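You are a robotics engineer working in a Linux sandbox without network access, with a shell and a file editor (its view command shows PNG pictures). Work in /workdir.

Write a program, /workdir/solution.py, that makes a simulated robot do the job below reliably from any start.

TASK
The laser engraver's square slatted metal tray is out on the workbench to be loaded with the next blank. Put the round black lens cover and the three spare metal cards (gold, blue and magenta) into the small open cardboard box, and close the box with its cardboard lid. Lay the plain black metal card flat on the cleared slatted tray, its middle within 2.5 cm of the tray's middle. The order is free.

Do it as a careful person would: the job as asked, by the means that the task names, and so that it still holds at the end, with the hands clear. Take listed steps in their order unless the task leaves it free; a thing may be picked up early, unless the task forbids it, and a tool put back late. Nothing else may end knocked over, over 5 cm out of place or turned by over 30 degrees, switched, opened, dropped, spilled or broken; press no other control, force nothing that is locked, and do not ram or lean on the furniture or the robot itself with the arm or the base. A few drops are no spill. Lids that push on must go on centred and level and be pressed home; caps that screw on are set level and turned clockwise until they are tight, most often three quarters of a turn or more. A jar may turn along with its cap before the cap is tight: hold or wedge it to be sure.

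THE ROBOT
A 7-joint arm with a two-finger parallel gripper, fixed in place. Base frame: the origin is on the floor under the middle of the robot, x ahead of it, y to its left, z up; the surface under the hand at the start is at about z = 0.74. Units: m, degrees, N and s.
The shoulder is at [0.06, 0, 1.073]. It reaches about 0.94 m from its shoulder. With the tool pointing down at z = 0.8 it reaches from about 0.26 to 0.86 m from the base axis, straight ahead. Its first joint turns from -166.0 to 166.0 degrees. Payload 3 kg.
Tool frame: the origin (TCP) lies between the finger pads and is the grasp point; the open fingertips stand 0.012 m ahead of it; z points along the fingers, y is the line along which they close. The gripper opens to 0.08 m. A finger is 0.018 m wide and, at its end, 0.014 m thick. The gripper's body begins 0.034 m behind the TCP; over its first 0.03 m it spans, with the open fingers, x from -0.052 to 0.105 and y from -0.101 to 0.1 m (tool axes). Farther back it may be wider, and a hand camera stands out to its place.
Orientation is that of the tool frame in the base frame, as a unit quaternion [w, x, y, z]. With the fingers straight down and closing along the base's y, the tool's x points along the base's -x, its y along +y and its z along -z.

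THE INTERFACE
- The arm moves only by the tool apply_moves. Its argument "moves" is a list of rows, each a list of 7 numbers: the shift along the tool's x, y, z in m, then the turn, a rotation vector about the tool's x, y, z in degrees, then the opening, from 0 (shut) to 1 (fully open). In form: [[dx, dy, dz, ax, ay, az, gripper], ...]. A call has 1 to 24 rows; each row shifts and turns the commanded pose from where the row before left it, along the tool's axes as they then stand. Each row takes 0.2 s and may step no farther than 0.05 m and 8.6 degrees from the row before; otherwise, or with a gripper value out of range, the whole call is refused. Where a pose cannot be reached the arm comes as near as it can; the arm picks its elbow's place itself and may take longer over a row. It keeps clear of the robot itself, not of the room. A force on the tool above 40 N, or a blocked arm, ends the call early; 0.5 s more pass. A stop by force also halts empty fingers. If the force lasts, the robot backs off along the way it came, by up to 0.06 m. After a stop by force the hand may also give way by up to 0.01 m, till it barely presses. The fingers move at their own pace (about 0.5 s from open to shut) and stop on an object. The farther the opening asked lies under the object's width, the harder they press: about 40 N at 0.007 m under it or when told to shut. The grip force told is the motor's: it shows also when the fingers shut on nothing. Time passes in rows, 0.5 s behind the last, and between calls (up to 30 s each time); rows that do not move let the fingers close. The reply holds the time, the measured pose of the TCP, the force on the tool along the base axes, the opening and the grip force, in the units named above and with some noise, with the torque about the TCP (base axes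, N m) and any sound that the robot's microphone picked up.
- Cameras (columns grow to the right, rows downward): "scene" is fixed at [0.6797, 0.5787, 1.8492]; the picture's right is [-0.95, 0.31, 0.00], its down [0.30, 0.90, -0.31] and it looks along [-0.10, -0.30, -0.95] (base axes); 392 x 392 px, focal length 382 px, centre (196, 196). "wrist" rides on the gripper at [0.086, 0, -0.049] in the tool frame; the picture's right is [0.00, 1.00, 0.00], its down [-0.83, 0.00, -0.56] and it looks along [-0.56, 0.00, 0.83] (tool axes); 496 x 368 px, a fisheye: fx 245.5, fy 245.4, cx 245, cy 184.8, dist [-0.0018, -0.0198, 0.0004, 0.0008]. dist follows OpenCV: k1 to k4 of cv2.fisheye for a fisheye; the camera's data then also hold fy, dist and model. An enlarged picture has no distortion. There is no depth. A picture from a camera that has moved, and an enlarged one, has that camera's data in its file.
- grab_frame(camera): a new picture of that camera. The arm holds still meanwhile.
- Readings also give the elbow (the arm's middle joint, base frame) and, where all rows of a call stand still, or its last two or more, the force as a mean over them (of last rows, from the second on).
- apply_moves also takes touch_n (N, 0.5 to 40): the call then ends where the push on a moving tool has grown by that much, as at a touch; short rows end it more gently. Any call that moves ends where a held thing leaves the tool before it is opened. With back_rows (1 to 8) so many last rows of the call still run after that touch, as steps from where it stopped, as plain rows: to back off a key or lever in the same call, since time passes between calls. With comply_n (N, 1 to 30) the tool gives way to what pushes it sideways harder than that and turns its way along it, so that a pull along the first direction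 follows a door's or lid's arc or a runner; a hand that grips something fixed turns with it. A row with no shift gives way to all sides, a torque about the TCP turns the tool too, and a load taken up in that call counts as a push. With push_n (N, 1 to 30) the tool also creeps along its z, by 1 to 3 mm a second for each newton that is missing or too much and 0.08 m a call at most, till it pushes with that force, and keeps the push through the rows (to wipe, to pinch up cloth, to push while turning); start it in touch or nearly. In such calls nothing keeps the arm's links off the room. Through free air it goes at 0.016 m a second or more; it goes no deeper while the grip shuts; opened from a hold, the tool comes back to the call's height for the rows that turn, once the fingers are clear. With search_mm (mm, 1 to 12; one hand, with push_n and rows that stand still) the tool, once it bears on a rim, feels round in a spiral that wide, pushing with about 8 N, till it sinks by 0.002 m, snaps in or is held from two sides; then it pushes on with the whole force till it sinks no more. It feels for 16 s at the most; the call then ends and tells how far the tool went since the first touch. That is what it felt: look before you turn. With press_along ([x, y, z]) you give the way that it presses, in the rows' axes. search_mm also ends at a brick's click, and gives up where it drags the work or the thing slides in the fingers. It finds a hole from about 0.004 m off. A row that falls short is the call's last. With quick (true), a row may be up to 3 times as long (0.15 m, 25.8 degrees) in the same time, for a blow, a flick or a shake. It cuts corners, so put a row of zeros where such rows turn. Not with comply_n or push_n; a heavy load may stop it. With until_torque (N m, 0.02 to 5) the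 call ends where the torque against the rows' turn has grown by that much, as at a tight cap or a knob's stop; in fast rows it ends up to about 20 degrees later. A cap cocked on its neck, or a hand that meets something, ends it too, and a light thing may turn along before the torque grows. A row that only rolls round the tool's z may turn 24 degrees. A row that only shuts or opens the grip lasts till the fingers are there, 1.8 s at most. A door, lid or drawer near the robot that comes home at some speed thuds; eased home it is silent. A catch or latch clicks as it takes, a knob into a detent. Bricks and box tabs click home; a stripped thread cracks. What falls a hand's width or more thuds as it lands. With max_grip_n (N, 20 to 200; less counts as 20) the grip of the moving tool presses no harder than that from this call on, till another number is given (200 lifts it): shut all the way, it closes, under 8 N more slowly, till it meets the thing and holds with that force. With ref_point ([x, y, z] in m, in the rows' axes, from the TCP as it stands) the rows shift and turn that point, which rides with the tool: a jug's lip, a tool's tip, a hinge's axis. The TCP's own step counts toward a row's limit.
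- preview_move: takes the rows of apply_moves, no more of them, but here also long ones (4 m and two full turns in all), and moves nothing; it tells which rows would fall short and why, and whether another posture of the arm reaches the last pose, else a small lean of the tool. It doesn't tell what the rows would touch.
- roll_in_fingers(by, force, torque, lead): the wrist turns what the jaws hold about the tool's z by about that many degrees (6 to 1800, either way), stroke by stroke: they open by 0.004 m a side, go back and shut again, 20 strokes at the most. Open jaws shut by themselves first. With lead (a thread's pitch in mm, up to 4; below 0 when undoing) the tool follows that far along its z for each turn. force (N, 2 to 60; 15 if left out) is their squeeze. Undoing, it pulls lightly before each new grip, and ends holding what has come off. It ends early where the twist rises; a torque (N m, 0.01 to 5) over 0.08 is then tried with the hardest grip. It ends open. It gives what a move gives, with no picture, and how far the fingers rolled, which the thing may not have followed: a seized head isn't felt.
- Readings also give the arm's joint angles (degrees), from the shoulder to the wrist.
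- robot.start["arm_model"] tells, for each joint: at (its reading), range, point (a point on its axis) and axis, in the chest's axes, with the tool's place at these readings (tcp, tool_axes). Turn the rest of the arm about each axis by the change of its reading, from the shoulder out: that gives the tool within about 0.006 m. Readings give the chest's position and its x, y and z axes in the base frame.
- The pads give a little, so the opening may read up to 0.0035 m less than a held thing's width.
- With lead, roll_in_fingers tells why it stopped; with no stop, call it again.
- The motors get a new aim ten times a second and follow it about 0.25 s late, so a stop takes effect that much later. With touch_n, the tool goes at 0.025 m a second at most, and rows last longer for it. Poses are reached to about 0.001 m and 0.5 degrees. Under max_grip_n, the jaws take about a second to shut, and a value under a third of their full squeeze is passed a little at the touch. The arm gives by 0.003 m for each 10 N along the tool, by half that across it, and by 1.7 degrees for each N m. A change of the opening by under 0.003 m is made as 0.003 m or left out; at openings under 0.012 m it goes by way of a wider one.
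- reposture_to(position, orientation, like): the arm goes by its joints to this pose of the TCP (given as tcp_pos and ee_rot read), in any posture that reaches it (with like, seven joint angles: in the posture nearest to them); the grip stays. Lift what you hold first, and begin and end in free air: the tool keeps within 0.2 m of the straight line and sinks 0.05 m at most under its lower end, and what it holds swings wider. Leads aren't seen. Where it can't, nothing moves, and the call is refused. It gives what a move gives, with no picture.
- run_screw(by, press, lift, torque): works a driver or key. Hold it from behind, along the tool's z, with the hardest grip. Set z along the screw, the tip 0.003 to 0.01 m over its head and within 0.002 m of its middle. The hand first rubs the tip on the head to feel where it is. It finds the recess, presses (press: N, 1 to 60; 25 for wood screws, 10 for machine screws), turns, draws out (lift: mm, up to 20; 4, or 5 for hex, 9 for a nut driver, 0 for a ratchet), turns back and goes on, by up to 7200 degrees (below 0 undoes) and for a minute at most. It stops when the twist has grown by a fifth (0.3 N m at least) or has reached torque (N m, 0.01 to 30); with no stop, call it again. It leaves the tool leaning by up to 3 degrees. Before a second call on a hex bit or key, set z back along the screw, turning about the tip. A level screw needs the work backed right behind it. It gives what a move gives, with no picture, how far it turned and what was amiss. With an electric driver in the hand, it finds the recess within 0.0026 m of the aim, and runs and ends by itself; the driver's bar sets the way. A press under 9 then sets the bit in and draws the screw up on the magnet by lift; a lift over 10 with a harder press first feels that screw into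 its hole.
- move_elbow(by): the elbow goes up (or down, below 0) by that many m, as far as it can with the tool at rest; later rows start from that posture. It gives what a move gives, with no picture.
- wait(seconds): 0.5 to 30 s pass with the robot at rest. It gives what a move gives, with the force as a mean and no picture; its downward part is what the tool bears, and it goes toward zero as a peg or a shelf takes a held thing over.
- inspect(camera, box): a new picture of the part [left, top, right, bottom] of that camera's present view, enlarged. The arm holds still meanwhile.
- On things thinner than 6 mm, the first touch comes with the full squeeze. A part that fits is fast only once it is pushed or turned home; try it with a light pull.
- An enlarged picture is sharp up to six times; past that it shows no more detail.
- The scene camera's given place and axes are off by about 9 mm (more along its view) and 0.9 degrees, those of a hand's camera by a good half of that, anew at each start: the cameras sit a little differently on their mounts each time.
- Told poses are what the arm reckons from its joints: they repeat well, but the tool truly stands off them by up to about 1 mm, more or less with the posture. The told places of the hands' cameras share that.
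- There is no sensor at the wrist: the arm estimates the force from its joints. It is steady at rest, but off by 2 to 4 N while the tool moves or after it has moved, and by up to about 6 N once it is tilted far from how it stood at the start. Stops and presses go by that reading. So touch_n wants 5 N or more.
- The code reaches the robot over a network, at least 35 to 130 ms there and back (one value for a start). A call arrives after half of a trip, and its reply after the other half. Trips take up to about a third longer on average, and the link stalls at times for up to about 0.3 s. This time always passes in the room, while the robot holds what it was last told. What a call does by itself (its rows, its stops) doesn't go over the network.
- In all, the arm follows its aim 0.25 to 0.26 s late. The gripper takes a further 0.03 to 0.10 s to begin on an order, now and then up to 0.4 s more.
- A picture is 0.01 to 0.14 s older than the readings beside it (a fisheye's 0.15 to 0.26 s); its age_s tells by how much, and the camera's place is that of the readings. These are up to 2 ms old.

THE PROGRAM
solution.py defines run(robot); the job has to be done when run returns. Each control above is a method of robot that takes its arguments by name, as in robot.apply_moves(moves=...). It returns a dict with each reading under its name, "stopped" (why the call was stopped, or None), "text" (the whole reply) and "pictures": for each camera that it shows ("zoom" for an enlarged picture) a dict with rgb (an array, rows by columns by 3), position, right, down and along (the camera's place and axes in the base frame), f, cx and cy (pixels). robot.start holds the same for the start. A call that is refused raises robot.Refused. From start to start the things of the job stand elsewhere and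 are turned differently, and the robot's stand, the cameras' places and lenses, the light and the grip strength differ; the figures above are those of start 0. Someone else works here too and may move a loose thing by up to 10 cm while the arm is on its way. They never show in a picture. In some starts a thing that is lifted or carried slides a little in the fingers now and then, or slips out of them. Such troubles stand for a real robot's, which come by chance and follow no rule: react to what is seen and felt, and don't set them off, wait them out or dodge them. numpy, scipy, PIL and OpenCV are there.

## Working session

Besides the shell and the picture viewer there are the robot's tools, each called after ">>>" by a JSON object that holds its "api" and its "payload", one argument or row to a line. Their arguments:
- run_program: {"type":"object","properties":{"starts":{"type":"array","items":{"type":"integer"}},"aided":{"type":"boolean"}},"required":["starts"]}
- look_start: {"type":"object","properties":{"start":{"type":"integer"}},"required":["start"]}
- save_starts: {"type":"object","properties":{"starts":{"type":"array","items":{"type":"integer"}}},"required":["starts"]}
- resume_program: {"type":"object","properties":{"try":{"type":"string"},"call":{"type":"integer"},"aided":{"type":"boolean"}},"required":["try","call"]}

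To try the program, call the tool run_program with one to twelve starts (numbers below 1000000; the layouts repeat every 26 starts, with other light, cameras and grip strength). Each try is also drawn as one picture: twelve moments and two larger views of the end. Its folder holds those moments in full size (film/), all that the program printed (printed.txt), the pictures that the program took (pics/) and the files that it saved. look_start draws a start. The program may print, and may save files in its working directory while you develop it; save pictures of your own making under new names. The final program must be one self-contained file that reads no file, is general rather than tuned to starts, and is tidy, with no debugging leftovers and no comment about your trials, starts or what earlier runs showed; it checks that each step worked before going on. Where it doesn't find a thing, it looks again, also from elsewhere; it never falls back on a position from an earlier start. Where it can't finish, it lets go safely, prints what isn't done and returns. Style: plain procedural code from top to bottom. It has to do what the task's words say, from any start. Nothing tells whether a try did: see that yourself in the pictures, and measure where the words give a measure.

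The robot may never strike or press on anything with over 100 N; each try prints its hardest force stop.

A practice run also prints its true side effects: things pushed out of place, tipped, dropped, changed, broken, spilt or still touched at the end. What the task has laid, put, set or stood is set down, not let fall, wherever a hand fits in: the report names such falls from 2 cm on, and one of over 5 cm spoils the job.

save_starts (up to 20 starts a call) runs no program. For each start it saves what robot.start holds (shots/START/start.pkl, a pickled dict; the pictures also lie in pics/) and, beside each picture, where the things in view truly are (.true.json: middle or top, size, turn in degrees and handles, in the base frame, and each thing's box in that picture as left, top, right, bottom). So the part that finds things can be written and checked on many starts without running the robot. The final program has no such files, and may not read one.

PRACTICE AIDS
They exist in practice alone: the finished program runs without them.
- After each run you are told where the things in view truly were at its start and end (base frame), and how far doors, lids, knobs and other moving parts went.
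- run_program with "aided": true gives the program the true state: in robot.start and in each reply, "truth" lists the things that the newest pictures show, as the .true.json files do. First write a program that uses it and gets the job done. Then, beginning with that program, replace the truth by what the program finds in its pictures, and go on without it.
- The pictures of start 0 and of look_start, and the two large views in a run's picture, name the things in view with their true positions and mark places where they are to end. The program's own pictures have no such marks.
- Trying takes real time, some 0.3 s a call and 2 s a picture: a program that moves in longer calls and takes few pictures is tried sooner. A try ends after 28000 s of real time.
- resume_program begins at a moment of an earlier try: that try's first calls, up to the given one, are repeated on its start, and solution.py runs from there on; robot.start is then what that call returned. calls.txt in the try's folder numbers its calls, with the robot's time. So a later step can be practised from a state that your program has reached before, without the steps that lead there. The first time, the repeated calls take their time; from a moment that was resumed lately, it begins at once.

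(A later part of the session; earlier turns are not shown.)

View /tmp/a.png

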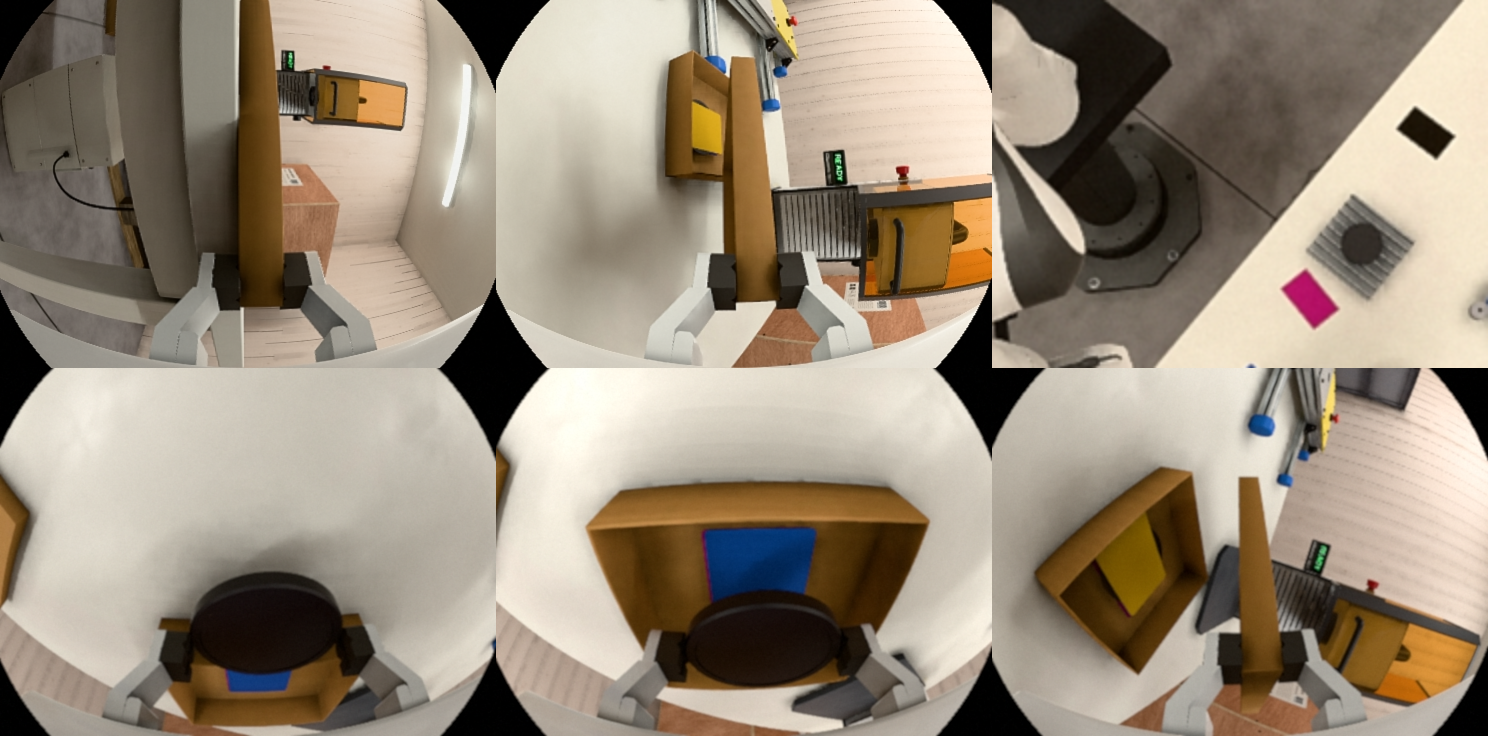

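```bash
cd /workdir; cat build.sh; wc -l src/*.py; cat src/a_head.py src/b_vision.py src/c_spot.py
```

```text
#!/bin/sh
cd /workdir; cat src/*.py > solution.py
if [ -n "$1" ]; then for f in "$@"; do cat dev/$f.py >> solution.py; done; fi
python3 -m py_compile solution.py && wc -l solution.py
   72 src/a_head.py
   53 src/b_vision.py
  202 src/c_spot.py
  109 src/d_motion.py
   94 src/e_find.py
  207 src/f_flat.py
  213 src/g_lid.py
   58 src/h_run.py
 1008 total
"""Pack the lens cover and three cards into the box, close it, and lay the black card on the tray."""
import itertools

import cv2
import numpy as np
from scipy.optimize import least_squares
from scipy.spatial.transform import Rotation

UP = np.array([0.0, 0.0, 1.0])
SHOULDER = np.array([0.06, 0.0, 0.0])
BENCH = 0.74
TIP = 0.0124          # from the TCP to the fingertips
REACH = 0.78          # from the shoulder, with the tool pointing down
CARDS = ('magenta card', 'blue card', 'gold card', 'black card')
SIZE = {'cover': (0.067, 0.067, 0.008), 'tray': (0.126, 0.126, 0.015), 'box': (0.135, 0.135, 0.035),
        'lid': (0.143, 0.143, 0.016), **{card: (0.086, 0.054, 0.001) for card in CARDS}}
RIM = BENCH + SIZE['box'][2]
HALF_LID = SIZE['lid'][0] / 2
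OVERHANG = 0.028      # of the pinched point of the lid, beyond the bench's edge
SQUEEZE = 0.0027      # how far under a card's width the fingers are told to shut: a light grip
PITCH = 27            # of the held lid; with less, the hand would meet the bench
HUES = {'magenta card': (305, 340), 'blue card': (200, 235), 'gold card': (38, 60), 'box': (20, 40), 'lid': (20, 40)}

# robot, reply: the robot and its last reply; aim, width: what it was last told; mount: correction of the hand camera;
# seen: the last known (place, yaw) of each thing; edge: inward normal and offset of the bench's front edge.
S = {}


class Trouble(Exception):
    """A step did not work."""


class Missing(Trouble):
    """A thing is nowhere to be seen."""


# ---------------------------------------------------------------- geometry

def heading(yaw):
    return np.array([np.cos(np.radians(yaw)), np.sin(np.radians(yaw)), 0.0])


def turned(axis, degrees):
    return Rotation.from_rotvec(np.radians(degrees) * np.asarray(axis)).as_matrix()


def flat(p):
    return np.array([p[0], p[1], 0.0])


def bearing(p):
    return np.degrees(np.arctan2(p[1] - SHOULDER[1], p[0] - SHOULDER[0]))


def radius(p):
    return np.linalg.norm(flat(p) - SHOULDER)


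def distance(p, q):
    return np.linalg.norm(flat(p) - flat(q))


def nearest(yaw, wanted, period):
    """The angle, of yaw plus whole periods, that lies nearest to the wanted one."""
    return wanted + (yaw - wanted + period / 2) % period - period / 2


def pointing_down(yaw, lean=0.0):
    """Fingers down, closing across the yaw, camera behind; lean swings the fingertips ahead."""
    return turned(UP, yaw) @ turned((0, 1, 0), -lean) @ np.diag([-1.0, 1.0, -1.0])


# ---------------------------------------------------------------- pictures

def project(view, points):
    """Pixel places (column, row) of points given in the base frame."""
    origin, axes = view['position'], view['axes']
    if view['fisheye']:
        origin = origin + axes @ S['mount'][:3]
        axes = axes @ Rotation.from_rotvec(S['mount'][3:]).as_matrix()
    x, y, z = np.moveaxis((points - origin) @ axes, -1, 0)
    if view['fisheye']:
        off_axis = np.hypot(x, y) + 1e-12
        angle = np.minimum(np.arctan2(off_axis, z), 1.5)
        scale = angle * np.polyval([*view['dist'][::-1], 1.0], angle ** 2) / off_axis
    else:
        scale = 1 / np.maximum(z, 1e-3)
    return np.stack([view['cx'] - 0.5 + view['f'] * x * scale,
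                     view['cy'] - 0.5 + view.get('fy', view['f']) * y * scale], -1)


def make_view(picture):
    """A picture with its colours taken relative to the bench's white, and a mask of what shows the room."""
    view = dict(picture, position=np.array(picture['position'], float), fisheye=picture.get('model') == 'fisheye',
                axes=np.array([picture['right'], picture['down'], picture['along']], float).T)
    rgb = picture['rgb'].astype(np.float32)
    rows, columns = np.indices(rgb.shape[:2])
    view['valid'] = np.ones(rgb.shape[:2], np.float32)
    if view['fisheye']:
        fingertips = view['cy'] + 0.285 * view['f']
        view['valid'][(np.hypot(columns - view['cx'], rows - view['cy']) > 0.96 * view['f']) | (rows > fingertips)] = 0
    pale = rgb[(view['valid'] > 0) & (rgb.min(2) >= 0.65 * rgb.max(2))]
    level = pale.min(1)
    white = np.median(pale[level >= 0.85 * np.percentile(level, 92)], 0) + 1
    view['rgb'] = rgb / white.astype(np.float32)
    return view


def sample(image, pixels, interpolation=cv2.INTER_LINEAR):
    return cv2.remap(image, pixels.astype(np.float32), None, interpolation)


def ramp(value, low, high):
    return np.clip((value - low) / (high - low), 0, 1).astype(np.float32)


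def top_view(view, centre, span, height, cell):
    """The picture laid onto a level plane: colours, validity and the base-frame place of each cell."""
    steps = cell * np.arange(-round(span / cell), round(span / cell) + 1)
    x, y = np.meshgrid(centre[0] + steps, centre[1] + steps)
    places = np.dstack([x, y, np.full_like(x, height)])
    pixels = project(view, places)
    return sample(view['rgb'], pixels), sample(view['valid'], pixels, cv2.INTER_NEAREST), places


def disc(metres, cell):
    return cv2.getStructuringElement(cv2.MORPH_ELLIPSE, (int(metres / cell) | 1,) * 2)


def roughness(grey, cell):
    """How fast the brightness changes, per millimetre."""
    grey = cv2.GaussianBlur(grey, (0, 0), 0.0012 / cell)
    return np.hypot(*np.gradient(grey)) * (0.001 / cell)


def likeness(name, rgb, cell, floor):
    """For each cell of a top view, how much it looks like that thing, from 0 to 1."""
    hue, saturation, value = cv2.split(cv2.cvtColor(rgb, cv2.COLOR_RGB2HSV))
    if name in HUES:
        low, high = HUES[name]
        return (ramp(hue, low - 4, low) * ramp(hue, high + 4, high) * ramp(saturation, 0.18, 0.34)
                * ramp(value, 0.06, 0.14))
    colourless = ramp(saturation * value, 0.25, 0.15)
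    if name == 'black card':
        value = cv2.morphologyEx(value, cv2.MORPH_CLOSE, disc(0.014, cell))
        return colourless * ramp(np.log(value + 1e-3), np.log(0.42), np.log(0.2 if floor == BENCH else 0.09))
    if name == 'cover':
        return colourless * ramp(value, 0.7, 0.5) * ramp(roughness(value, cell), 0.012, 0.004)
    grey = colourless * ramp(cv2.morphologyEx(value, cv2.MORPH_OPEN, disc(0.014, cell)), 0.85, 0.65)
    striped = cv2.morphologyEx(ramp(roughness(value, cell), 0.003, 0.009), cv2.MORPH_CLOSE, disc(0.01, cell))
    return grey * striped if cell < 0.003 else grey


def stencil(name, yaw, cell):
    """Weights that give the mean within a thing's outline less the mean just outside it."""
    length, width, _ = SIZE[name]
    margin = 0.02 if length > 0.1 else 0.01
    reach = int((np.hypot(length, width) / 2 + 1.5 * margin) / cell)
    x, y = cell * np.mgrid[-reach:reach + 1, -reach:reach + 1][::-1]
    c, s, _ = heading(yaw)
    beyond = np.maximum(np.abs(c * x + s * y) - length / 2, np.abs(c * y - s * x) - width / 2)
    if name == 'cover':
        beyond = np.hypot(x, y) - length / 2 + 0.002
    inside = ramp(beyond, cell / 2, -cell / 2)
    ring = ramp(beyond, margin + cell / 2, margin - cell / 2) - inside
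    if name in ('box', 'tray'):
        inside *= beyond > -0.02
    return inside / inside.sum() - ring / ring.sum()


def spot(name, views, centre, span, cell, floor=BENCH):
    """The best matches of a thing that lies on that floor, as (score, place, yaw), best first."""
    height = floor + SIZE[name][2] * (0.7 if name in ('box', 'tray') else 1)
    layers = []
    for view in views:
        rgb, valid, places = top_view(view, centre, span + SIZE[name][0], height, cell)
        layers.append(np.where(valid > 0, likeness(name, rgb, cell, floor), -1))
    layer = np.max(layers, 0)
    layer[layer < 0] = 0.3
    yaws = np.arange(0, {'cover': 1}.get(name, 180 if name in CARDS else 90), 2 if cell < 0.003 else 10)
    scores = np.array([cv2.filter2D(layer, -1, stencil(name, yaw, cell)) for yaw in yaws])
    best = scores.max(0)
    best[np.linalg.norm(places[..., :2] - centre[:2], axis=2) > span] = 0
    found = []
    for _ in range(4):
        at = np.unravel_index(best.argmax(), best.shape)
        found.append((float(best[at]), flat(places[at]), float(yaws[scores[:, at[0], at[1]].argmax()])))
        best[np.linalg.norm(places - places[at], axis=2) < 0.08] = 0
    return found


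def is_plain(view, place, yaw):
    """Whether a cardboard square shows one even face, as the lid does and the open box does not."""
    x, y = np.meshgrid(np.linspace(-0.058, 0.058, 24), np.linspace(-0.058, 0.058, 24))
    points = place + x[..., None] * heading(yaw) + y[..., None] * heading(yaw + 90) + UP * (BENCH + 0.018)
    shade = np.log(sample(view['rgb'], project(view, points))[..., 0] + 0.05)
    terms = np.c_[np.ones(x.size), x.ravel(), y.ravel()]
    return np.mean(np.abs(shade.ravel() - terms @ np.linalg.lstsq(terms, shade.ravel(), rcond=None)[0])) < 0.08


def outline(view, centre, axes, size):
    """Points on the silhouette of a block in its own frame, with the edge's direction and the way outward."""
    eye, half = (view['position'] - centre) @ axes, np.array(size) / 2
    points = []
    for along, signs in itertools.product(range(3), itertools.product((-1, 1), repeat=2)):
        across = [(along + 1) % 3, (along + 2) % 3]
        facing = signs * eye[across] > half[across]
        if facing[0] != facing[1]:
            outward = np.zeros(3)
            outward[across] = signs
            for step in np.arange(0.004 - half[along], half[along] - 0.003, 0.004):
                points.append([outward * half + np.eye(3)[along] * step, np.eye(3)[along], outward])
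    return np.moveaxis(np.array(points), 1, 0)


def cardboard_edges(view, centre, axes, size, reach):
    """Silhouette points of a cardboard block, their normals in the picture, where the edge is seen along those,
    and how many points were in view."""
    points, along, outward = outline(view, centre, axes, size)
    pixels, ahead, outside = (project(view, centre + (points + 1e-4 * way) @ axes.T) for way in (0, along, outward))
    normals = (ahead - pixels)[:, ::-1] * (1, -1)
    normals /= np.linalg.norm(normals, axis=1, keepdims=True) + 1e-12
    normals *= np.sign(np.sum(normals * (outside - pixels), 1, keepdims=True))
    offsets = np.arange(-reach - 3, reach + 3.1, 0.5)
    lines = pixels[:, None] + offsets[:, None] * normals[:, None]
    rgb = sample(view['rgb'], lines)
    tint = ((rgb[..., 0] - rgb[..., 2]) / (rgb.sum(2) + 0.1)).clip(0, 0.25)
    tint *= (rgb[..., 1] > rgb[..., 2] - 0.05)
    drop = cv2.filter2D(tint, -1, np.array([[1, 2, 3, 3, 2, 0, -2, -3, -3, -2, -1]]) / 11)[:, 5:-5]
    peak = drop[:, 1:-1].argmax(1) + 1
    before, at, after = (drop[np.arange(len(peak)), peak + k] for k in (-1, 0, 1))
    shift = offsets[5 + peak] + 0.25 * np.clip((before - after) / np.minimum(before - 2 * at + after, -1e-6), -1, 1)
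    in_view = sample(view['valid'], pixels[:, None], cv2.INTER_NEAREST)[:, 0] > 0
    keep = in_view & (at > 0.06)
    return points[keep], normals[keep], (np.sum(pixels * normals, 1) + shift)[keep], in_view.sum()


def fit_block(views, size, pose_of, start, leeway, reaches=(14, 7, 3, 2), with_mount=False):
    """Fit pose_of(values) -> (centre, axes) to a cardboard block's outline, and the camera's mount too if asked.
    Gives the values and the share of the visible outline that agrees. Blur may move all edges in a little."""
    count, mount = len(start), S['mount']
    first = np.r_[start, 0.3, mount if with_mount else []]
    scale = np.r_[leeway, 0.15, ([0.006] * 3 + [0.012] * 3) * with_mount]

    def misses(steps, edges):
        values = first + steps * scale
        S['mount'] = values[count + 1:] if with_mount else mount
        centre, axes = pose_of(values[:count])
        return np.concatenate([np.sum(project(view, centre + points @ axes.T) * normals, 1) - seen - values[count]
                               for view, (points, normals, seen, _) in zip(views, edges)] + [steps])

    steps, miss, edges = np.zeros(len(first)), [], []
    for reach in reaches:
        edges = [cardboard_edges(view, *pose_of((first + steps * scale)[:count]), size, reach) for view in views]
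        steps = least_squares(misses, steps, args=(edges,), loss='cauchy', f_scale=reach / 4, max_nfev=20).x
        miss = misses(steps, edges)[:-len(steps)]
    return (first + steps * scale)[:count], np.sum(np.abs(miss) < 1) / max(30, sum(edge[3] for edge in edges))


def fit_standing(name, views, place, yaw, **options):
    """The exact (place, yaw) of the box or the lid standing on the bench, and how well its outline agrees."""
    def pose_of(values):
        return flat(values) + UP * (BENCH + SIZE[name][2] / 2), turned(UP, values[2])

    values, agreement = fit_block(views, SIZE[name], pose_of, [*place[:2], yaw], (0.02, 0.02, 10), **options)
    return flat(values), values[2], agreement


def bench_edge(views, yaws, near=SHOULDER, leeway=1.0):
    """An edge of the bench, as the longest straight step from dark to bright that passes near a point: which of those
    yaws its inward normal has, and its offset along that."""
    cell, points, slopes = 0.002, [], []
    for view in views:
        rgb, valid, places = top_view(view, view['position'], 0.4, BENCH, cell)
        down, across = np.gradient(ramp(rgb.min(2), 0.45, 0.85))
        keep = (cv2.erode(valid, disc(0.01, cell)) > 0) & (np.hypot(down, across) > 0.03)
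        points.append(places[keep])
        slopes.append(np.c_[across[keep], down[keep], 0 * down[keep]])
    points, slopes = np.vstack(points), np.vstack(slopes)
    offsets, lines = np.arange(-2000, 2000) / 1000, []
    for yaw in yaws:
        normal = heading(yaw)
        votes = np.bincount(np.round(1000 * (points @ normal + 2)).astype(int), slopes @ normal, len(offsets))
        votes = np.convolve(votes, [1, 2, 3, 4, 3, 2, 1], 'same')
        votes[np.abs(offsets - near @ normal) > leeway] = -np.inf
        lines.append((votes.max(), yaw, offsets[votes.argmax()]))
    return max(lines)[1:]


def depth(places):
    """How far behind the bench's front edge."""
    return places @ heading(S['edge'][0]) - S['edge'][1]


def within(places, centre, yaw, half_length, half_width):
    return (np.abs((places - centre) @ turned(UP, yaw))[..., :2] < (half_length, half_width)).all(-1)


def covers(name, places, margin=0.0):
    """Whether those places lie in the footprint of a thing where it was last seen."""
    if name not in S['seen']:
        return np.zeros(np.shape(places)[:-1], bool)
    return within(places, *S['seen'][name], SIZE[name][0] / 2 + margin, SIZE[name][1] / 2 + margin)


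def floor_under(name, place):
    """The height of what a card or the cover lies on at that place."""
    below = [SIZE[other][2] for other in ('tray', 'lid') if SIZE[name][0] < 0.1 and covers(other, place)]
    return BENCH + max(below, default=0)


def clutter(view, name):
    """Places round a thing that are not bare bench, and places where something tall may stand."""
    cell = 0.003
    rgb, valid, places = top_view(view, S['seen'][name][0], 0.3, BENCH, cell)
    _, saturation, value = cv2.split(cv2.cvtColor(rgb, cv2.COLOR_RGB2HSV))
    coloured = (saturation > 0.3) & (value > 0.15)
    busy = (coloured | (value < 0.45) | (roughness(value, cell) > 0.012)) & (cv2.erode(valid, disc(0.012, cell)) > 0)
    low = cv2.dilate(coloured.astype(np.uint8), disc(0.04, cell)) > 0
    for other in ('tray', 'black card', 'cover'):
        low |= covers(other, places, 0.025)
    tall = cv2.morphologyEx((busy & ~low & (depth(places) > 0.03)).astype(np.uint8), cv2.MORPH_OPEN, disc(0.01, cell))
    eye = view['position']
    tall = places[tall > 0] + (eye - places[tall > 0]) * 0.04 / (eye[2] - BENCH)
    return places[busy & ~covers(name, places, 0.007)], tall
```

```bash
cd /workdir; cat src/d_motion.py src/e_find.py
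```

```text
# ---------------------------------------------------------------- moving

def measured():
    w, x, y, z = S['reply']['ee_rot']
    return np.array(S['reply']['tcp_pos'], float), Rotation.from_quat([x, y, z, w]).as_matrix()


def holding():
    return S['reply']['finger_force'] > 3 and S['reply']['width'] > 0.008


def move(place=None, axes=None, width=None, step=0.045, turn=8, rest=0, **options):
    """One straight move from the pose last aimed at. Gives the reason why it stopped early, or None."""
    start, now = S['aim']
    place = start if place is None else place
    axes = now if axes is None else axes
    shift, spin = place - start, Rotation.from_matrix(now.T @ axes).as_rotvec()
    count = int(max(1, np.ceil(np.linalg.norm(shift) / step), np.ceil(np.degrees(np.linalg.norm(spin)) / turn)))
    widths = np.broadcast_to(S['width'] if width is None else width, count if np.ndim(width) == 0 else len(width))
    count, S['width'] = len(widths), widths[-1]
    rows = []
    for opening in widths / 0.08:
        rows.append([*(now.T @ shift / count), *np.degrees(spin / count), opening])
        now = now @ Rotation.from_rotvec(spin / count).as_matrix()
    rows = np.array(rows + [[0] * 6 + rows[-1][6:]] * rest).tolist()
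    for first in range(0, len(rows), 24):
        S['reply'] = S['robot'].apply_moves(moves=rows[first:first + 24], **options)
        if S['reply']['stopped']:
            break
    stopped = S['reply']['stopped']
    if not stopped:
        S['aim'] = place, axes
    elif 'touch_n' in options:
        S['aim'] = start + shift * ((measured()[0] - start) @ shift) / (shift @ shift), axes
    else:
        S['aim'] = measured()
    return stopped


def go(place=None, axes=None, width=None, **options):
    """A move that has to arrive."""
    for _ in range(2):
        stopped = move(place, axes, width, **options)
        if stopped:
            raise Trouble(f'the arm {stopped}')
        (place, axes), (here, here_axes) = S['aim'], measured()
        if np.linalg.norm(here - place) < 0.004 and Rotation.from_matrix(here_axes.T @ axes).magnitude() < 0.035:
            return
        S['aim'], width = (here, here_axes), None
    raise Trouble('the arm cannot reach a pose')


def shift_by(way, **options):
    go(S['aim'][0] + way, **options)


def feel_down(lowest, force=5):
    """Lower the hand till it touches, its tips to that height at most. Gives the height that the tips came to.
    The force reading wanders, so an early touch counts only if a second push gets no farther."""
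    tips = np.inf
    for _ in range(6):
        for height, step in ((lowest + 0.009, 0.004), (lowest, 0.0015)):
            goal = flat(S['aim'][0]) + UP * (height + TIP)
            if S['aim'][0][2] > goal[2] and move(goal, step=step, touch_n=force):
                break
        before, tips = tips, measured()[0][2] - TIP
        if tips < lowest + 0.0055 or tips > before - 0.0015:
            break
    return tips


def reaching(place, yaw):
    """Fingers down at that yaw, leaning outward as far as the distance calls for."""
    lean = np.interp(radius(place), [0.775, 0.82, 0.845, 0.865], [0, 10, 20, 30])
    return turned(heading(bearing(place) + 90), -lean) @ pointing_down(yaw)


def travel(place, axes, width=None, **options):
    """Go over the things on the bench to a pose, turning the wrist the way that keeps clear of its stop."""
    here, now = S['aim'] = measured()
    clear = BENCH + 0.12
    if here[2] < clear - 0.01:
        go(flat(here) + UP * clear)
    above = flat(place) + UP * max(place[2], clear)
    if Rotation.from_matrix(now.T @ axes).magnitude() > 2:
        middle = (S['aim'][0] + above) / 2
        go(middle, reaching(middle, bearing(middle)), width)
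    if place[2] < clear:
        go(above, axes, width, rest=1)
        S['aim'] = measured()
    go(place, axes, width, **options)


def grab(camera='wrist'):
    return make_view(S['robot'].grab_frame(camera=camera)['pictures'][camera])


def look_at(place, height=0.2, turn=0, ahead=0.6):
    """A hand picture from that height over the bench, with the place so many camera heights ahead of the camera."""
    yaw = bearing(place) + turn
    offset = flat(place) - heading(yaw) * (ahead * (height + 0.049) - 0.086) - SHOULDER
    offset *= np.clip(np.linalg.norm(offset), 0.27, 0.73) / np.linalg.norm(offset)
    travel(SHOULDER + offset + UP * (BENCH + height), pointing_down(yaw), rest=2)
    if abs((S['reply']['elbow'] - SHOULDER) @ heading(bearing(SHOULDER + offset) + 90)) > 0.08:
        S['robot'].move_elbow(by=0.3)
        go(rest=2)
    return grab()


# ---------------------------------------------------------------- finding things

def survey():
    """Wide views of the work area: the hand camera from three sides, and the scene camera past the arm."""
    views = []
    for side in (35, 0, -35):
        yaw = S['ahead'] + side
        travel(SHOULDER + 0.52 * heading(yaw) + UP * (BENCH + 0.36), pointing_down(yaw), 0.08, rest=1)
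        views += [grab(), grab('scene')] if side else [grab()]
    return views


def guesses(name, views):
    """Places where wide views show something like that thing, likeliest first."""
    found = []
    for view in views:
        for score, place, yaw in spot(name, [view], SHOULDER + 0.45 * heading(S['ahead']), 0.7, 0.004):
            if score > 0.4 and radius(place) < 0.97 and is_that(name, view, place, yaw):
                found.append((score - 2 * max(0, radius(place) - 0.8), place, yaw))
    places = []
    for _, place, yaw in sorted(found, key=lambda guess: -guess[0]):
        if all(distance(place, other) > 0.06 for other, _ in places):
            places.append((place, yaw))
    return places[:3]


def is_that(name, view, place, yaw):
    """Tell apart things that look alike."""
    if 'edge' in S and depth(place) < -0.02:
        return False
    if name in ('box', 'lid'):
        return is_plain(view, place, yaw) == (name == 'lid')
    return name == 'tray' or not covers('box', place, -0.01)


def confirm(name, guess):
    """Look closely for a thing round a guessed place. Gives the view if it is there, and notes where it lies."""
    views = []
    for turn in (0, 0, 60, -60):
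        view = look_at(guess, turn=turn)
        views = views[-1:] + [view] if name == 'black card' else [view]
        found = [match for match in spot(name, views, guess, 0.13, 0.0015, floor_under(name, guess))
                 if match[0] > 0.2 and is_that(name, view, *match[1:])]
        if not found:
            if name == 'black card' and turn == 0:
                continue
            return None
        score, place, yaw = found[0]
        if floor_under(name, place) != floor_under(name, guess):
            score, place, yaw = spot(name, views, place, 0.03, 0.0015, floor_under(name, place))[0]
        if name in ('box', 'lid'):
            place, yaw, score = fit_standing(name, views, place, yaw)
        moved, guess = distance(place, guess), place
        enough = 0.78 if name in CARDS else 0.52 if name == 'tray' else 0.6
        if moved < 0.04 and score > (0.42 if name == 'black card' and covers('tray', place) else enough):
            S['seen'][name] = place, yaw
            return view
    return None


def find(name):
    """Find a thing where it was last seen, or else anywhere. Gives its place, its yaw and the view of it."""
    view = confirm(name, S['seen'][name][0]) if name in S['seen'] else None
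    if view is None:
        for place, _ in guesses(name, survey()):
            view = view or confirm(name, place)
    if view is None:
        raise Missing(f'the {name} is not to be seen')
    return (*S['seen'][name], view)


def get_bearings():
    """Note roughly where everything lies, true up the hand camera on the lid, and find the bench's front edge."""
    wide = survey()
    for name in ('box', 'lid', 'tray', 'cover', *CARDS):
        for guess in guesses(name, wide)[:1]:
            S['seen'][name] = guess
    for _ in range(3):
        if 'lid' not in S['seen']:
            find('lid')
        place, yaw = S['seen']['lid']
        views = [look_at(place, *pose) for pose in ((0.14, -75, 0.55), (0.3, -35, 0.15), (0.22, 0, 0.8),
                                                    (0.14, 75, 0.55), (0.2, 0, 0.6))]
        _, place, yaw = spot('lid', views[-1:], place, 0.13, 0.002)[0]
        place, yaw, agreement = fit_standing('lid', views, place, yaw, with_mount=True, reaches=(24, 12, 6, 3, 2))
        if agreement > 0.7:
            S['seen']['lid'] = place, yaw
            break
        S['mount'] = np.zeros(6)
        del S['seen']['lid']
    S['edge'] = bench_edge([view for view in wide if view['fisheye']], S['ahead'] + np.arange(-45, 45, 0.25))
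    return 'lid' in S['seen']
```

```bash
cd /workdir; cat src/f_flat.py src/g_lid.py src/h_run.py
```

```text
# ---------------------------------------------------------------- the cards and the cover

def drag(place, floor, way):
    """Slide a flat thing along by pressing the fingertips on it at that place."""
    travel(place + UP * (floor + 0.05), reaching(place, bearing(place)), 0.014)
    if feel_down(floor - 0.004) < floor + 0.025:
        move(rest=2, push_n=6)
        move(S['aim'][0] + way, step=0.003, push_n=6)
    S['aim'] = measured()
    shift_by(UP * 0.03)


def plan_grasp(name, place, yaw, view, must_slide):
    """The shortest slide after which the fingers and the hand have room at a thing, then the point and yaw to take it."""
    busy, tall = clutter(view, name)
    if floor_under(name, place) > BENCH and not must_slide:
        busy = busy[:0]
    length, width, _ = SIZE[name]
    if name == 'cover':
        holds = [(0, bearing(place) + turn) for turn in (0, 30, -30, 60, -60, 90)]
    else:
        holds = [(along, nearest(yaw, bearing(place), 180)) for along in (0, -0.012, 0.012, -0.02, 0.02)]
    slides = [np.zeros(3)] * (not must_slide) + [far * heading(bearing(place) + turn)
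                                                 for far in (0.03, 0.045, 0.06, 0.08, 0.1, 0.12)
                                                 for turn in (180, 150, 210, 120, 240, 90, 270, 45, 315, 0)]
    for slide in slides:
        spare = 0.008 * slide.any()
        if slide.any() and (depth(place + slide) < 0.05
                            or within(busy, place + slide, yaw, length / 2, width / 2).sum() > 5):
            continue
        for along, grasp_yaw in holds[:1] if slide.any() else holds:
            point = place + slide + along * heading(grasp_yaw)
            fingers = point + np.outer((-1, 1), heading(grasp_yaw + 90)) * (width / 2 + 0.014)
            if (radius(point) < REACH - 2 * spare and depth(fingers).min() > 0.008 + spare
                    and within(busy, point, grasp_yaw, 0.011 + spare, width / 2 + 0.023 + spare).sum() < 3
                    and within(tall, point, grasp_yaw, 0.045 + spare, 0.104 + spare).sum() < 6):
                return slide, point, grasp_yaw
    grasp_yaw = holds[0][1]
    return heading(bearing(place)) * -0.05 * (radius(place) > REACH), place, grasp_yaw


def open_fingers(width):
    """Ease the fingertips off what they stand on, and open them."""
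    for _ in range(3):
        move(S['aim'][0] + UP * 0.0007)
        if not move(width=width, rest=2):
            break


def pick(name):
    """Take a card or the cover by its edges. Gives where its middle is from the TCP, along the hand's yaw."""
    failures = slides = 0
    for _ in range(10):
        before = S['seen'].get(name, (SHOULDER,))[0]
        place, yaw, view = find(name)
        floor = floor_under(name, place)
        failures *= distance(place, before) < 0.015
        slide, point, grasp_yaw = plan_grasp(name, place, yaw, view, must_slide=failures == 3)
        if slide.any() and (slides < 4 or radius(point) > REACH):
            nearer = heading(bearing(place)) * np.clip(radius(place) - 0.8, 0, 0.018)
            drag(place - nearer, floor + SIZE[name][2], slide)
            S['seen'][name] = place + slide, yaw
            failures, slides = 0, slides + 1
            continue
        width = SIZE[name][1]
        travel(point - slide + UP * (floor + 0.065), pointing_down(grasp_yaw, 1), width + 0.012)
        if feel_down(floor - 0.004) < floor + 0.005:
            touched = S['aim'][0]
            if name in CARDS:
                move(width=width + np.array([0.0085, 0.005, 0.0005]), rest=1)
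                move(S['aim'][0] - UP * 0.002)
                move(width=width - SQUEEZE, rest=3)
            else:
                move(width=width - np.array([0, 0.005]), rest=3)
            if holding() and abs(S['reply']['width'] - width) < 0.004:
                S['held'], S['picked'] = name, (flat(touched), grasp_yaw)
                S['lifted'].add(name)
                return (place + slide - point) @ heading(grasp_yaw)
            move(touched)
            open_fingers(width + 0.012)
        failures += 1
    raise Trouble(f'the {name} cannot be picked up')


def carry(place, axes=None):
    """Move with a card or the cover in the hand, and note where it fell if it is lost on the way."""
    try:
        go(place, axes, step=0.025, turn=5, rest=1)
    finally:
        S['seen'][S['held']] = flat(measured()[0]), 0.0
    if not holding():
        raise Trouble(f'the {S["held"]} slipped from the fingers')


def carry_to(point, yaw, over=RIM):
    """Carry low, just over that height, and keep to the clear front of the bench on the way."""
    height = UP * (over + 0.008 + TIP)
    carry(flat(S['aim'][0]) + height)
    back = depth(point) - max(0.12, min(depth(S['aim'][0]), 0.2))
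    via = point - heading(S['edge'][0]) * back if back > 0.05 else (flat(S['aim'][0]) + point) / 2
    carry(via + height, pointing_down(bearing(via)))
    carry(point + height, reaching(point, yaw))


def release():
    """Open the fingers off a thing that has been set down, and draw them up."""
    open_fingers(SIZE[S.pop('held')][1] + 0.007)
    shift_by(UP * 0.06, step=0.02)


def shove(wall, yaw, height, end, turn=0):
    """Push the middle of a straight wall along that yaw to its end place, with the two open fingers side by side,
    and steer it round by that turn on the way."""
    start = wall - heading(yaw) * 0.017
    axes = reaching(start, nearest(yaw, bearing(start) - turn / 2, 180))
    travel(start + UP * (RIM + 0.04), axes, 0.08)
    if feel_down(height) > height + 0.003:
        raise Trouble('the fingers found no room beside what they were to push')
    shift_by(heading(yaw) * 0.008, step=0.004)
    go(end - heading(yaw + turn) * 0.009 + UP * S['aim'][0][2], turned(UP, turn) @ axes, step=0.006, turn=2)
    shift_by(-heading(yaw + turn) * 0.004)
    shift_by(UP * 0.05)


def find_box():
    """Find the open box, and draw it a little nearer by the inside of its front wall if it is out of reach."""
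    for _ in range(3):
        place, yaw, view = find('box')
        yaw = nearest(yaw, bearing(place), 90)
        if radius(place) < 0.805:
            break
        pull = -heading(yaw) * (radius(place) - 0.795) / np.cos(np.radians(yaw - bearing(place)))
        wall = place - heading(yaw) * (SIZE['box'][0] / 2 - 0.002)
        shove(wall, yaw + 180, RIM - 0.012, wall + pull)
        S['pulled'] += pull
        S['seen']['box'] = place + pull, yaw
    return place, yaw, view


def clear_rim(name, box, yaw, view):
    """If a card that slipped leans on the box's near wall, take it by its edges and move it off to its lower side.
    Gives whether it did."""
    cell, wall = 0.0015, box - heading(yaw) * SIZE['box'][0] / 2
    rgb, _, places = top_view(view, wall, 0.08, RIM, cell)
    ahead, aside, _ = ((places[likeness(name, rgb, cell, RIM) > 0.5] - wall) @ turned(UP, yaw)).T
    at_wall = (np.abs(ahead) < 0.008) & (np.abs(aside) < 0.06)
    if at_wall.sum() < 60:
        return False
    way = heading(yaw) * np.sign(np.median(ahead))
    point = wall + way * 0.015 + heading(yaw + 90) * np.clip(np.median(aside[at_wall]), -0.014, 0.014)
    travel(point + UP * (RIM + 0.06), pointing_down(yaw), 0.07)
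    feel_down(BENCH + 0.014)
    move(width=SIZE[name][1] + np.array([0.01, 0.005, 0.0005, -SQUEEZE]), rest=3)
    taken = holding()
    if taken:
        move(S['aim'][0] + way * 0.04 + UP * 0.002, step=0.005)
        S['seen'][name] = point + way * 0.06, yaw
    open_fingers(0.066)
    shift_by(UP * 0.06, step=0.02)
    return taken


def stow(name):
    """Put a card or the cover into the box, unless it lies there already."""
    box, yaw, view = find_box()
    if name in S['lifted'] - S['stowed'] - {'cover'} and clear_rim(name, box, yaw, view):
        return False
    if spot(name, [view], box, 0.05, 0.0015, BENCH + 0.003)[0][0] > 0.35:
        S['stowed'].add(name)
        return True
    try:
        along = pick(name)
    except Missing:
        if name in S['stowed']:
            return True
        raise
    short = np.clip(radius(box) - 0.765, 0, 0.014)
    carry_to(box - heading(yaw) * (along + 0.125), yaw)
    for look in (True, False):
        point = box - heading(yaw) * (along + short)
        carry(point + UP * S['aim'][0][2], reaching(point, yaw))
        if look:
            box, yaw, agreement = fit_standing('box', [grab()], box, yaw)
            if agreement < 0.55:
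                raise Trouble('the box is not where it was')
    if feel_down(BENCH) > BENCH + 0.022:
        raise Trouble(f'the {name} does not go down into the box')
    release()
    S['stowed'].add(name)
    return False


def lay_black_card():
    """Lay the black card on the middle of the tray, unless it lies there already."""
    tray, yaw, _ = find('tray')
    near = 'black card' in S['seen'] and covers('tray', S['seen']['black card'][0], 0.03)
    if near and distance(find('black card')[0], tray) < 0.015:
        return True
    along = pick('black card')
    yaw = nearest(yaw, bearing(tray), 90)
    carry_to(tray - heading(yaw) * along, yaw, BENCH + SIZE['tray'][2] + 0.002)
    if abs(feel_down(BENCH + 0.01) - BENCH - SIZE['tray'][2]) > 0.004:
        raise Trouble('the tray is not where it was')
    release()
    return False


# ---------------------------------------------------------------- the lid

def plan_lid(place, lid_yaw, box, box_yaw, slack):
    """How to hold the lid so that the arm reaches both the pinch at the bench's edge and the pose over the box:
    the lid's yaw at the edge, the corner to pinch (1 left, -1 right), the hand's yaw off the lid's, and the yaw of
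    the lid over the box."""
    plans = []
    for swing, corner, turn in itertools.product(range(28, 46), (1, -1), range(-45, 46)):
        over_box = nearest(box_yaw, bearing(box) + swing - 5, 90)
        skew = bearing(box) + swing - over_box
        for lie in nearest(lid_yaw + turn - S['edge'][0], 0, 90) + np.array([0, -90, 90]):
            if (-30 < skew < 46 and corner * skew < 3 and -2 - slack < corner * lie < 55 + slack
                    and 4 - slack < lie + skew < 40 + slack):
                yaw = S['edge'][0] + lie
                point = place + turned(UP, yaw) @ pinch_point(corner)
                wrist = point - heading(S['edge'][0]) * (depth(point) + OVERHANG) - heading(yaw + skew) * 0.245
                cramped = max(0, S['wrist room'] - 0.003 * slack - radius(wrist))
                cost = abs(turn) + 3000 * cramped + abs(skew) / 50 + abs(lie + skew - 22) / 30 + abs(swing - 35) / 40
                plans.append((cost, yaw, corner, skew, over_box))
    return min(plans)[1:]


def pinch_point(corner):
    """Where the TCP holds the lid, in the lid's own frame: at a corner, with a rim under the finger both ways."""
    return np.array([0.006 - HALF_LID, corner * (HALF_LID - 0.008), 0])


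def overhang(place, yaw, corner):
    return -depth(place + turned(UP, yaw) @ pinch_point(corner))


def in_the_way(places, margin):
    return covers('box', places, margin).any() or covers('tray', places, margin).any()


def plan_push(place, yaw, wanted, corner, home, to_tray):
    """The push on one side of the lid that brings it nearest to the wanted yaw and overhang, and keeps it between its
    home and the tray: the push's yaw, the lid's end place and its turn. None where no push helps."""
    askew = wanted - nearest(yaw, wanted, 90)
    square = HALF_LID * np.array(list(itertools.product((-1, 0, 1), (-1, 0, 1), [0])))

    def amiss(end, turn):
        aside = (end - home) @ to_tray
        return (abs(OVERHANG - overhang(end, wanted, corner)) + 3 * max(0, -aside, aside - 0.07)
                + 0.004 * abs(askew - turn))

    best, push = amiss(place, 0) - 0.002, None
    for way in yaw + np.arange(0, 360, 90):
        fingers = place - heading(way) * (HALF_LID + 0.017) + np.outer((-0.047, 0.047), heading(way + 90))
        if radius(fingers.mean(0)) > REACH or in_the_way(fingers, 0.016):
            continue
        for length in np.arange(0.002, 0.2, 0.001):
            turn = np.clip(askew, -380 * length, 380 * length)
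            end = place + heading(way + turn / 2) * length
            if (overhang(end, wanted, corner) > max(OVERHANG + 0.001, overhang(place, wanted, corner))
                    or in_the_way(end + square @ turned(UP, yaw + turn).T, 0.008)):
                break
            if amiss(end, turn) < best and (end - home) @ to_tray > -0.008 and depth(end) < max(0.14, depth(place) - 0.05):
                best, push = amiss(end, turn), (way, end, turn)
    return push


def measure_edges(place, view):
    """Measure the bench's front edge before the lid anew. Gives the inward normal and the offset of its side edge."""
    inward = S['edge'][0]
    foot = place - heading(inward) * depth(place)
    close = look_at(foot + heading(inward) * 0.06, 0.2, inward - bearing(foot) - 75, 0.3)
    S['edge'] = bench_edge([close], inward + np.arange(-1.5, 1.6, 0.25), foot, 0.02)
    side = inward + 90 * np.sign((S['seen']['tray'][0] - place) @ heading(inward + 90))
    return heading(side), bench_edge([view, close], [side], place - 0.2 * heading(side), 0.17)[1]


def bring_lid_to_edge(box, box_yaw):
    """Slide the lid, too wide for the fingers, till one corner stands out over the bench's front edge."""
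    home = end = SHOULDER
    for _ in range(12):
        place, yaw, view = find('lid')
        if distance(place, end) > 0.04:
            home, (to_tray, side) = place, measure_edges(place, view)
        wanted, corner, skew, over_box = plan_lid(place, yaw, box, box_yaw, 3)
        if abs(nearest(yaw, wanted, 90) - wanted) < 0.5 and abs(overhang(place, wanted, corner) - OVERHANG) < 0.004:
            return place, wanted, corner, skew, over_box
        wanted, corner, _, _ = plan_lid(place, yaw, box, box_yaw, 0)
        breadth = HALF_LID * np.abs(heading(wanted - S['edge'][0])).sum()
        home = home + to_tray * max(0, side + breadth + 0.012 - home @ to_tray)
        push = plan_push(place, yaw, wanted, corner, home, to_tray)
        if push:
            way, end, turn = push
            shove(place - heading(way) * HALF_LID, way, BENCH + 0.005, end - heading(way + turn) * HALF_LID, turn)
        else:
            end, turn = home + heading(S['edge'][0]) * (0.11 - depth(home)) + to_tray * 0.025, 0
            drag(place, BENCH + SIZE['lid'][2], end - place)
        S['seen']['lid'] = end, yaw + turn
    raise Trouble('the lid cannot be brought to the edge')


def hold_lid_at(point, where, lid_axes, **options):
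    """Move the hand so that this point of the held lid comes to that place, with the lid turned so."""
    pinch, hand_axes = S['grip']
    go(where + lid_axes @ (pinch - point), lid_axes @ hand_axes, **options)


def pinch_lid(place, yaw, corner, skew):
    """Pinch the lid's free corner with the hand level."""
    hand_axes = turned(UP, skew) @ np.array([[0, 0, 1], [1, 0, 0], [0, 1, 0.0]])
    axes = turned(UP, yaw) @ hand_axes
    point = place + turned(UP, yaw) @ pinch_point(corner) + UP * (BENCH + SIZE['lid'][2] / 2)
    before = point - axes[:, 2] * 0.035
    S['reply'] = S['robot'].reposture_to(position=(before + UP * 0.18).tolist(),
                                         orientation=np.roll(Rotation.from_matrix(axes).as_quat(), 1).tolist(),
                                         like=[float(bearing(before) - 25), 30, 0, 130, 110, 80, -90])
    S['aim'] = measured() if S['reply']['stopped'] else (before + UP * 0.18, axes)
    S['wrist room'] += 0.025
    go(before + UP * 0.11, axes, 0.045, step=0.03)
    go(before, step=0.005, touch_n=10)
    S['wrist room'] -= 0.025
    if not move(point, step=0.005, touch_n=10):
        move(width=0.02, rest=2)
        move(width=0.0, rest=3)
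    if not (holding() and abs(S['reply']['width'] - SIZE['lid'][2]) < 0.004):
        move(width=0.045, rest=2)
        go(before, step=0.01)
        raise Trouble('the fingers missed the lid')
    S['held'], S['grip'] = 'lid', (pinch_point(corner), hand_axes)


def release_lid(yaw):
    """Let the lid's near end down on the lower finger, then draw that out."""
    del S['held']
    move(width=np.arange(0.0165, 0.067, 0.0033))
    move(S['aim'][0] - heading(yaw) * 0.035, step=0.003)
    move(S['aim'][0] - heading(yaw) * 0.02 + UP * 0.07, step=0.02)


def hook_lid(place, yaw, corner, box, over_box):
    """Carry the lid nose down to the box, nest a far corner on the box's corner, and let it down."""
    low = -corner
    nose = np.array([HALF_LID - 0.002, low * (HALF_LID - 0.002), -SIZE['lid'][2] / 2])
    start = place + turned(UP, yaw) @ nose * (1, 1, 0)
    hold_lid_at(nose, start + UP * (BENCH + 0.012), turned(UP, yaw), step=0.006)
    hold_lid_at(nose, start + UP * (BENCH + 0.05), turned(UP, yaw) @ turned((0, 1, 0), PITCH), step=0.012, turn=3)

    def over_corner(ahead, aside, up, roll, **options):
        half = SIZE['box'][0] / 2
        where = box + turned(UP, over_box) @ (half + ahead, low * (half + aside), RIM + up)
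        hold_lid_at(nose, where, turned(UP, over_box) @ turned((1, 0, 0), -low * roll) @ turned((0, 1, 0), PITCH),
                    **options)

    over_corner(0.009, 0.008, 0.035, 0, step=0.02, turn=3, rest=2)
    S['aim'] = measured()
    box, over_box, agreement = fit_standing('box', [grab()], box, over_box)
    if agreement < 0.45:
        raise Trouble('the box is not where it was')
    over_corner(0.009, 0.008, 0.012, 6, step=0.008, turn=2)
    over_corner(0.009, 0.008, -0.01, 6, step=0.004)
    over_corner(0.0, 0.008, -0.01, 6, step=0.003)
    over_corner(0.0, 0.0, -0.01, 6, step=0.003)
    over_corner(-0.005, -0.004, -0.01, 6, step=0.002)
    over_corner(-0.005, -0.003, -0.01, 0, turn=1.5)
    over_corner(-0.007, -0.002, -0.011, 0, step=0.002, rest=1)
    S['seen']['box'], S['lid on'] = (box + turned(UP, over_box) @ (-0.007, -0.004 * low, 0), over_box), True
    release_lid(over_box)


def draw_lid(box, yaw):
    """With one finger against the box's wall and the other on the lid, shut the hand a little: this draws the lid
    against that yaw across the box, till its rim drops over the wall. Gives where the box then stands."""
    lean, opening = 28, 0.078
    axes = turned(UP, yaw) @ turned((0, 1, 0), -lean) @ pointing_down(-90)
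    across = heading(yaw) * np.cos(np.radians(lean)) + UP * np.sin(np.radians(lean))
    lower_tip = box - heading(yaw) * (SIZE['box'][0] / 2 + 0.004) + UP * (RIM - 0.024)
    point = lower_tip - axes[:, 2] * TIP + across * opening / 2
    travel(point + UP * 0.05, axes, opening)
    on_the_rim = feel_down(point[2] - TIP - 0.007) > point[2] - TIP + 0.012
    if not on_the_rim:
        move(S['aim'][0] - UP * 0.0007, rest=1)
        move(S['aim'][0] + UP * 0.0132 * across[2], width=opening - 0.0033 * np.arange(1, 9))
    shift_by(UP * 0.04 - heading(yaw) * 0.012, step=0.01)
    return box + heading(yaw) * (-0.009 if on_the_rim else 0.007)


def lid_height(point):
    """How far the lid's top at that point stands above where it belongs."""
    travel(point + UP * (RIM + 0.05), reaching(point, bearing(point)), 0.0)
    height = feel_down(RIM - 0.003, 8)
    shift_by(UP * 0.03)
    return height - (RIM + 0.004)


def close_box():
    """Lay the lid on the box if it is not there yet, draw it home, and feel whether it sits."""
    if not S['lid on']:
        box, box_yaw, _ = find_box()
        place, yaw, corner, skew, over_box = bring_lid_to_edge(box, box_yaw)
        pinch_lid(place, yaw, corner, skew)
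        hook_lid(place, yaw, corner, box, over_box)
    box, yaw = S['seen']['box']
    S['seen']['box'] = draw_lid(box, yaw), yaw
    height = lid_height(S['seen']['box'][0])
    S['lid on'] = height > -0.004
    return abs(height) < 0.003


def return_box():
    """Push the closed box back to where it stood, if it had to be drawn nearer."""
    if np.linalg.norm(S['pulled']) > 0.025:
        box, yaw = S['seen']['box']
        yaw = nearest(yaw, bearing(box), 90)
        wall = box - heading(yaw) * HALF_LID
        shove(wall - heading(yaw) * 0.006, yaw, RIM - 0.015, wall - S['pulled'])
    return True


# ---------------------------------------------------------------- the job

def free_hand():
    """Set down whatever is still held: a card or the cover where it was picked up, if the arm gets there."""
    S['aim'] = measured()
    if S.get('held') == 'lid':
        if holding():
            move(S['aim'][0] - UP * 0.1, step=0.005, touch_n=5)
        release_lid(np.degrees(np.arctan2(S['aim'][1][1, 2], S['aim'][1][0, 2])))
    elif 'held' in S:
        if holding() and 'picked' in S:
            carry_to(*S.pop('picked'))
        if holding():
            feel_down(BENCH - 0.004)
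        release()


def park():
    """Bring the open hand up, clear of everything."""
    travel(SHOULDER + 0.4 * heading(S['ahead']) + UP * (BENCH + 0.3), pointing_down(S['ahead']), 0.08)
    return True


def achieve(step, *arguments, tries=10):
    """Repeat a step, each time with an empty hand, till it finds its work done."""
    for _ in range(tries):
        try:
            free_hand()
            if step(*arguments):
                return True
        except (Trouble, S['robot'].Refused) as trouble:
            print(f'Trying again: {trouble}')
    return False


def run(robot):
    S.clear()
    S.update(robot=robot, reply=robot.start, width=0.08, mount=np.zeros(6), seen={}, lifted=set(), stowed=set(), pulled=np.zeros(3))
    S['wrist room'], S['lid on'] = 0.265, False
    scene = make_view(robot.start['pictures']['scene'])
    gaze = scene['axes'][:, 2]
    S['ahead'] = bearing(scene['position'] + gaze * (BENCH - scene['position'][2]) / gaze[2])
    undone = []
    if achieve(get_bearings, tries=3):
        achieve(find, 'tray', tries=2)
        for name in ('magenta card', 'blue card', 'cover', 'gold card'):
            if not achieve(stow, name):
                undone.append(f'the {name} is not in the box')
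        if not achieve(lay_black_card):
            undone.append('the black card is not on the tray')
        if len(S['stowed']) < 4 or not achieve(close_box, tries=7):
            undone.append('the box is not closed')
        elif not achieve(return_box, tries=1):
            undone.append('the box is not back in its place')
    else:
        undone.append('the whole job, as the things were not found')
    achieve(park, tries=3)
    print('Not done: ' + '; '.join(undone) if undone else 'Done.')
```

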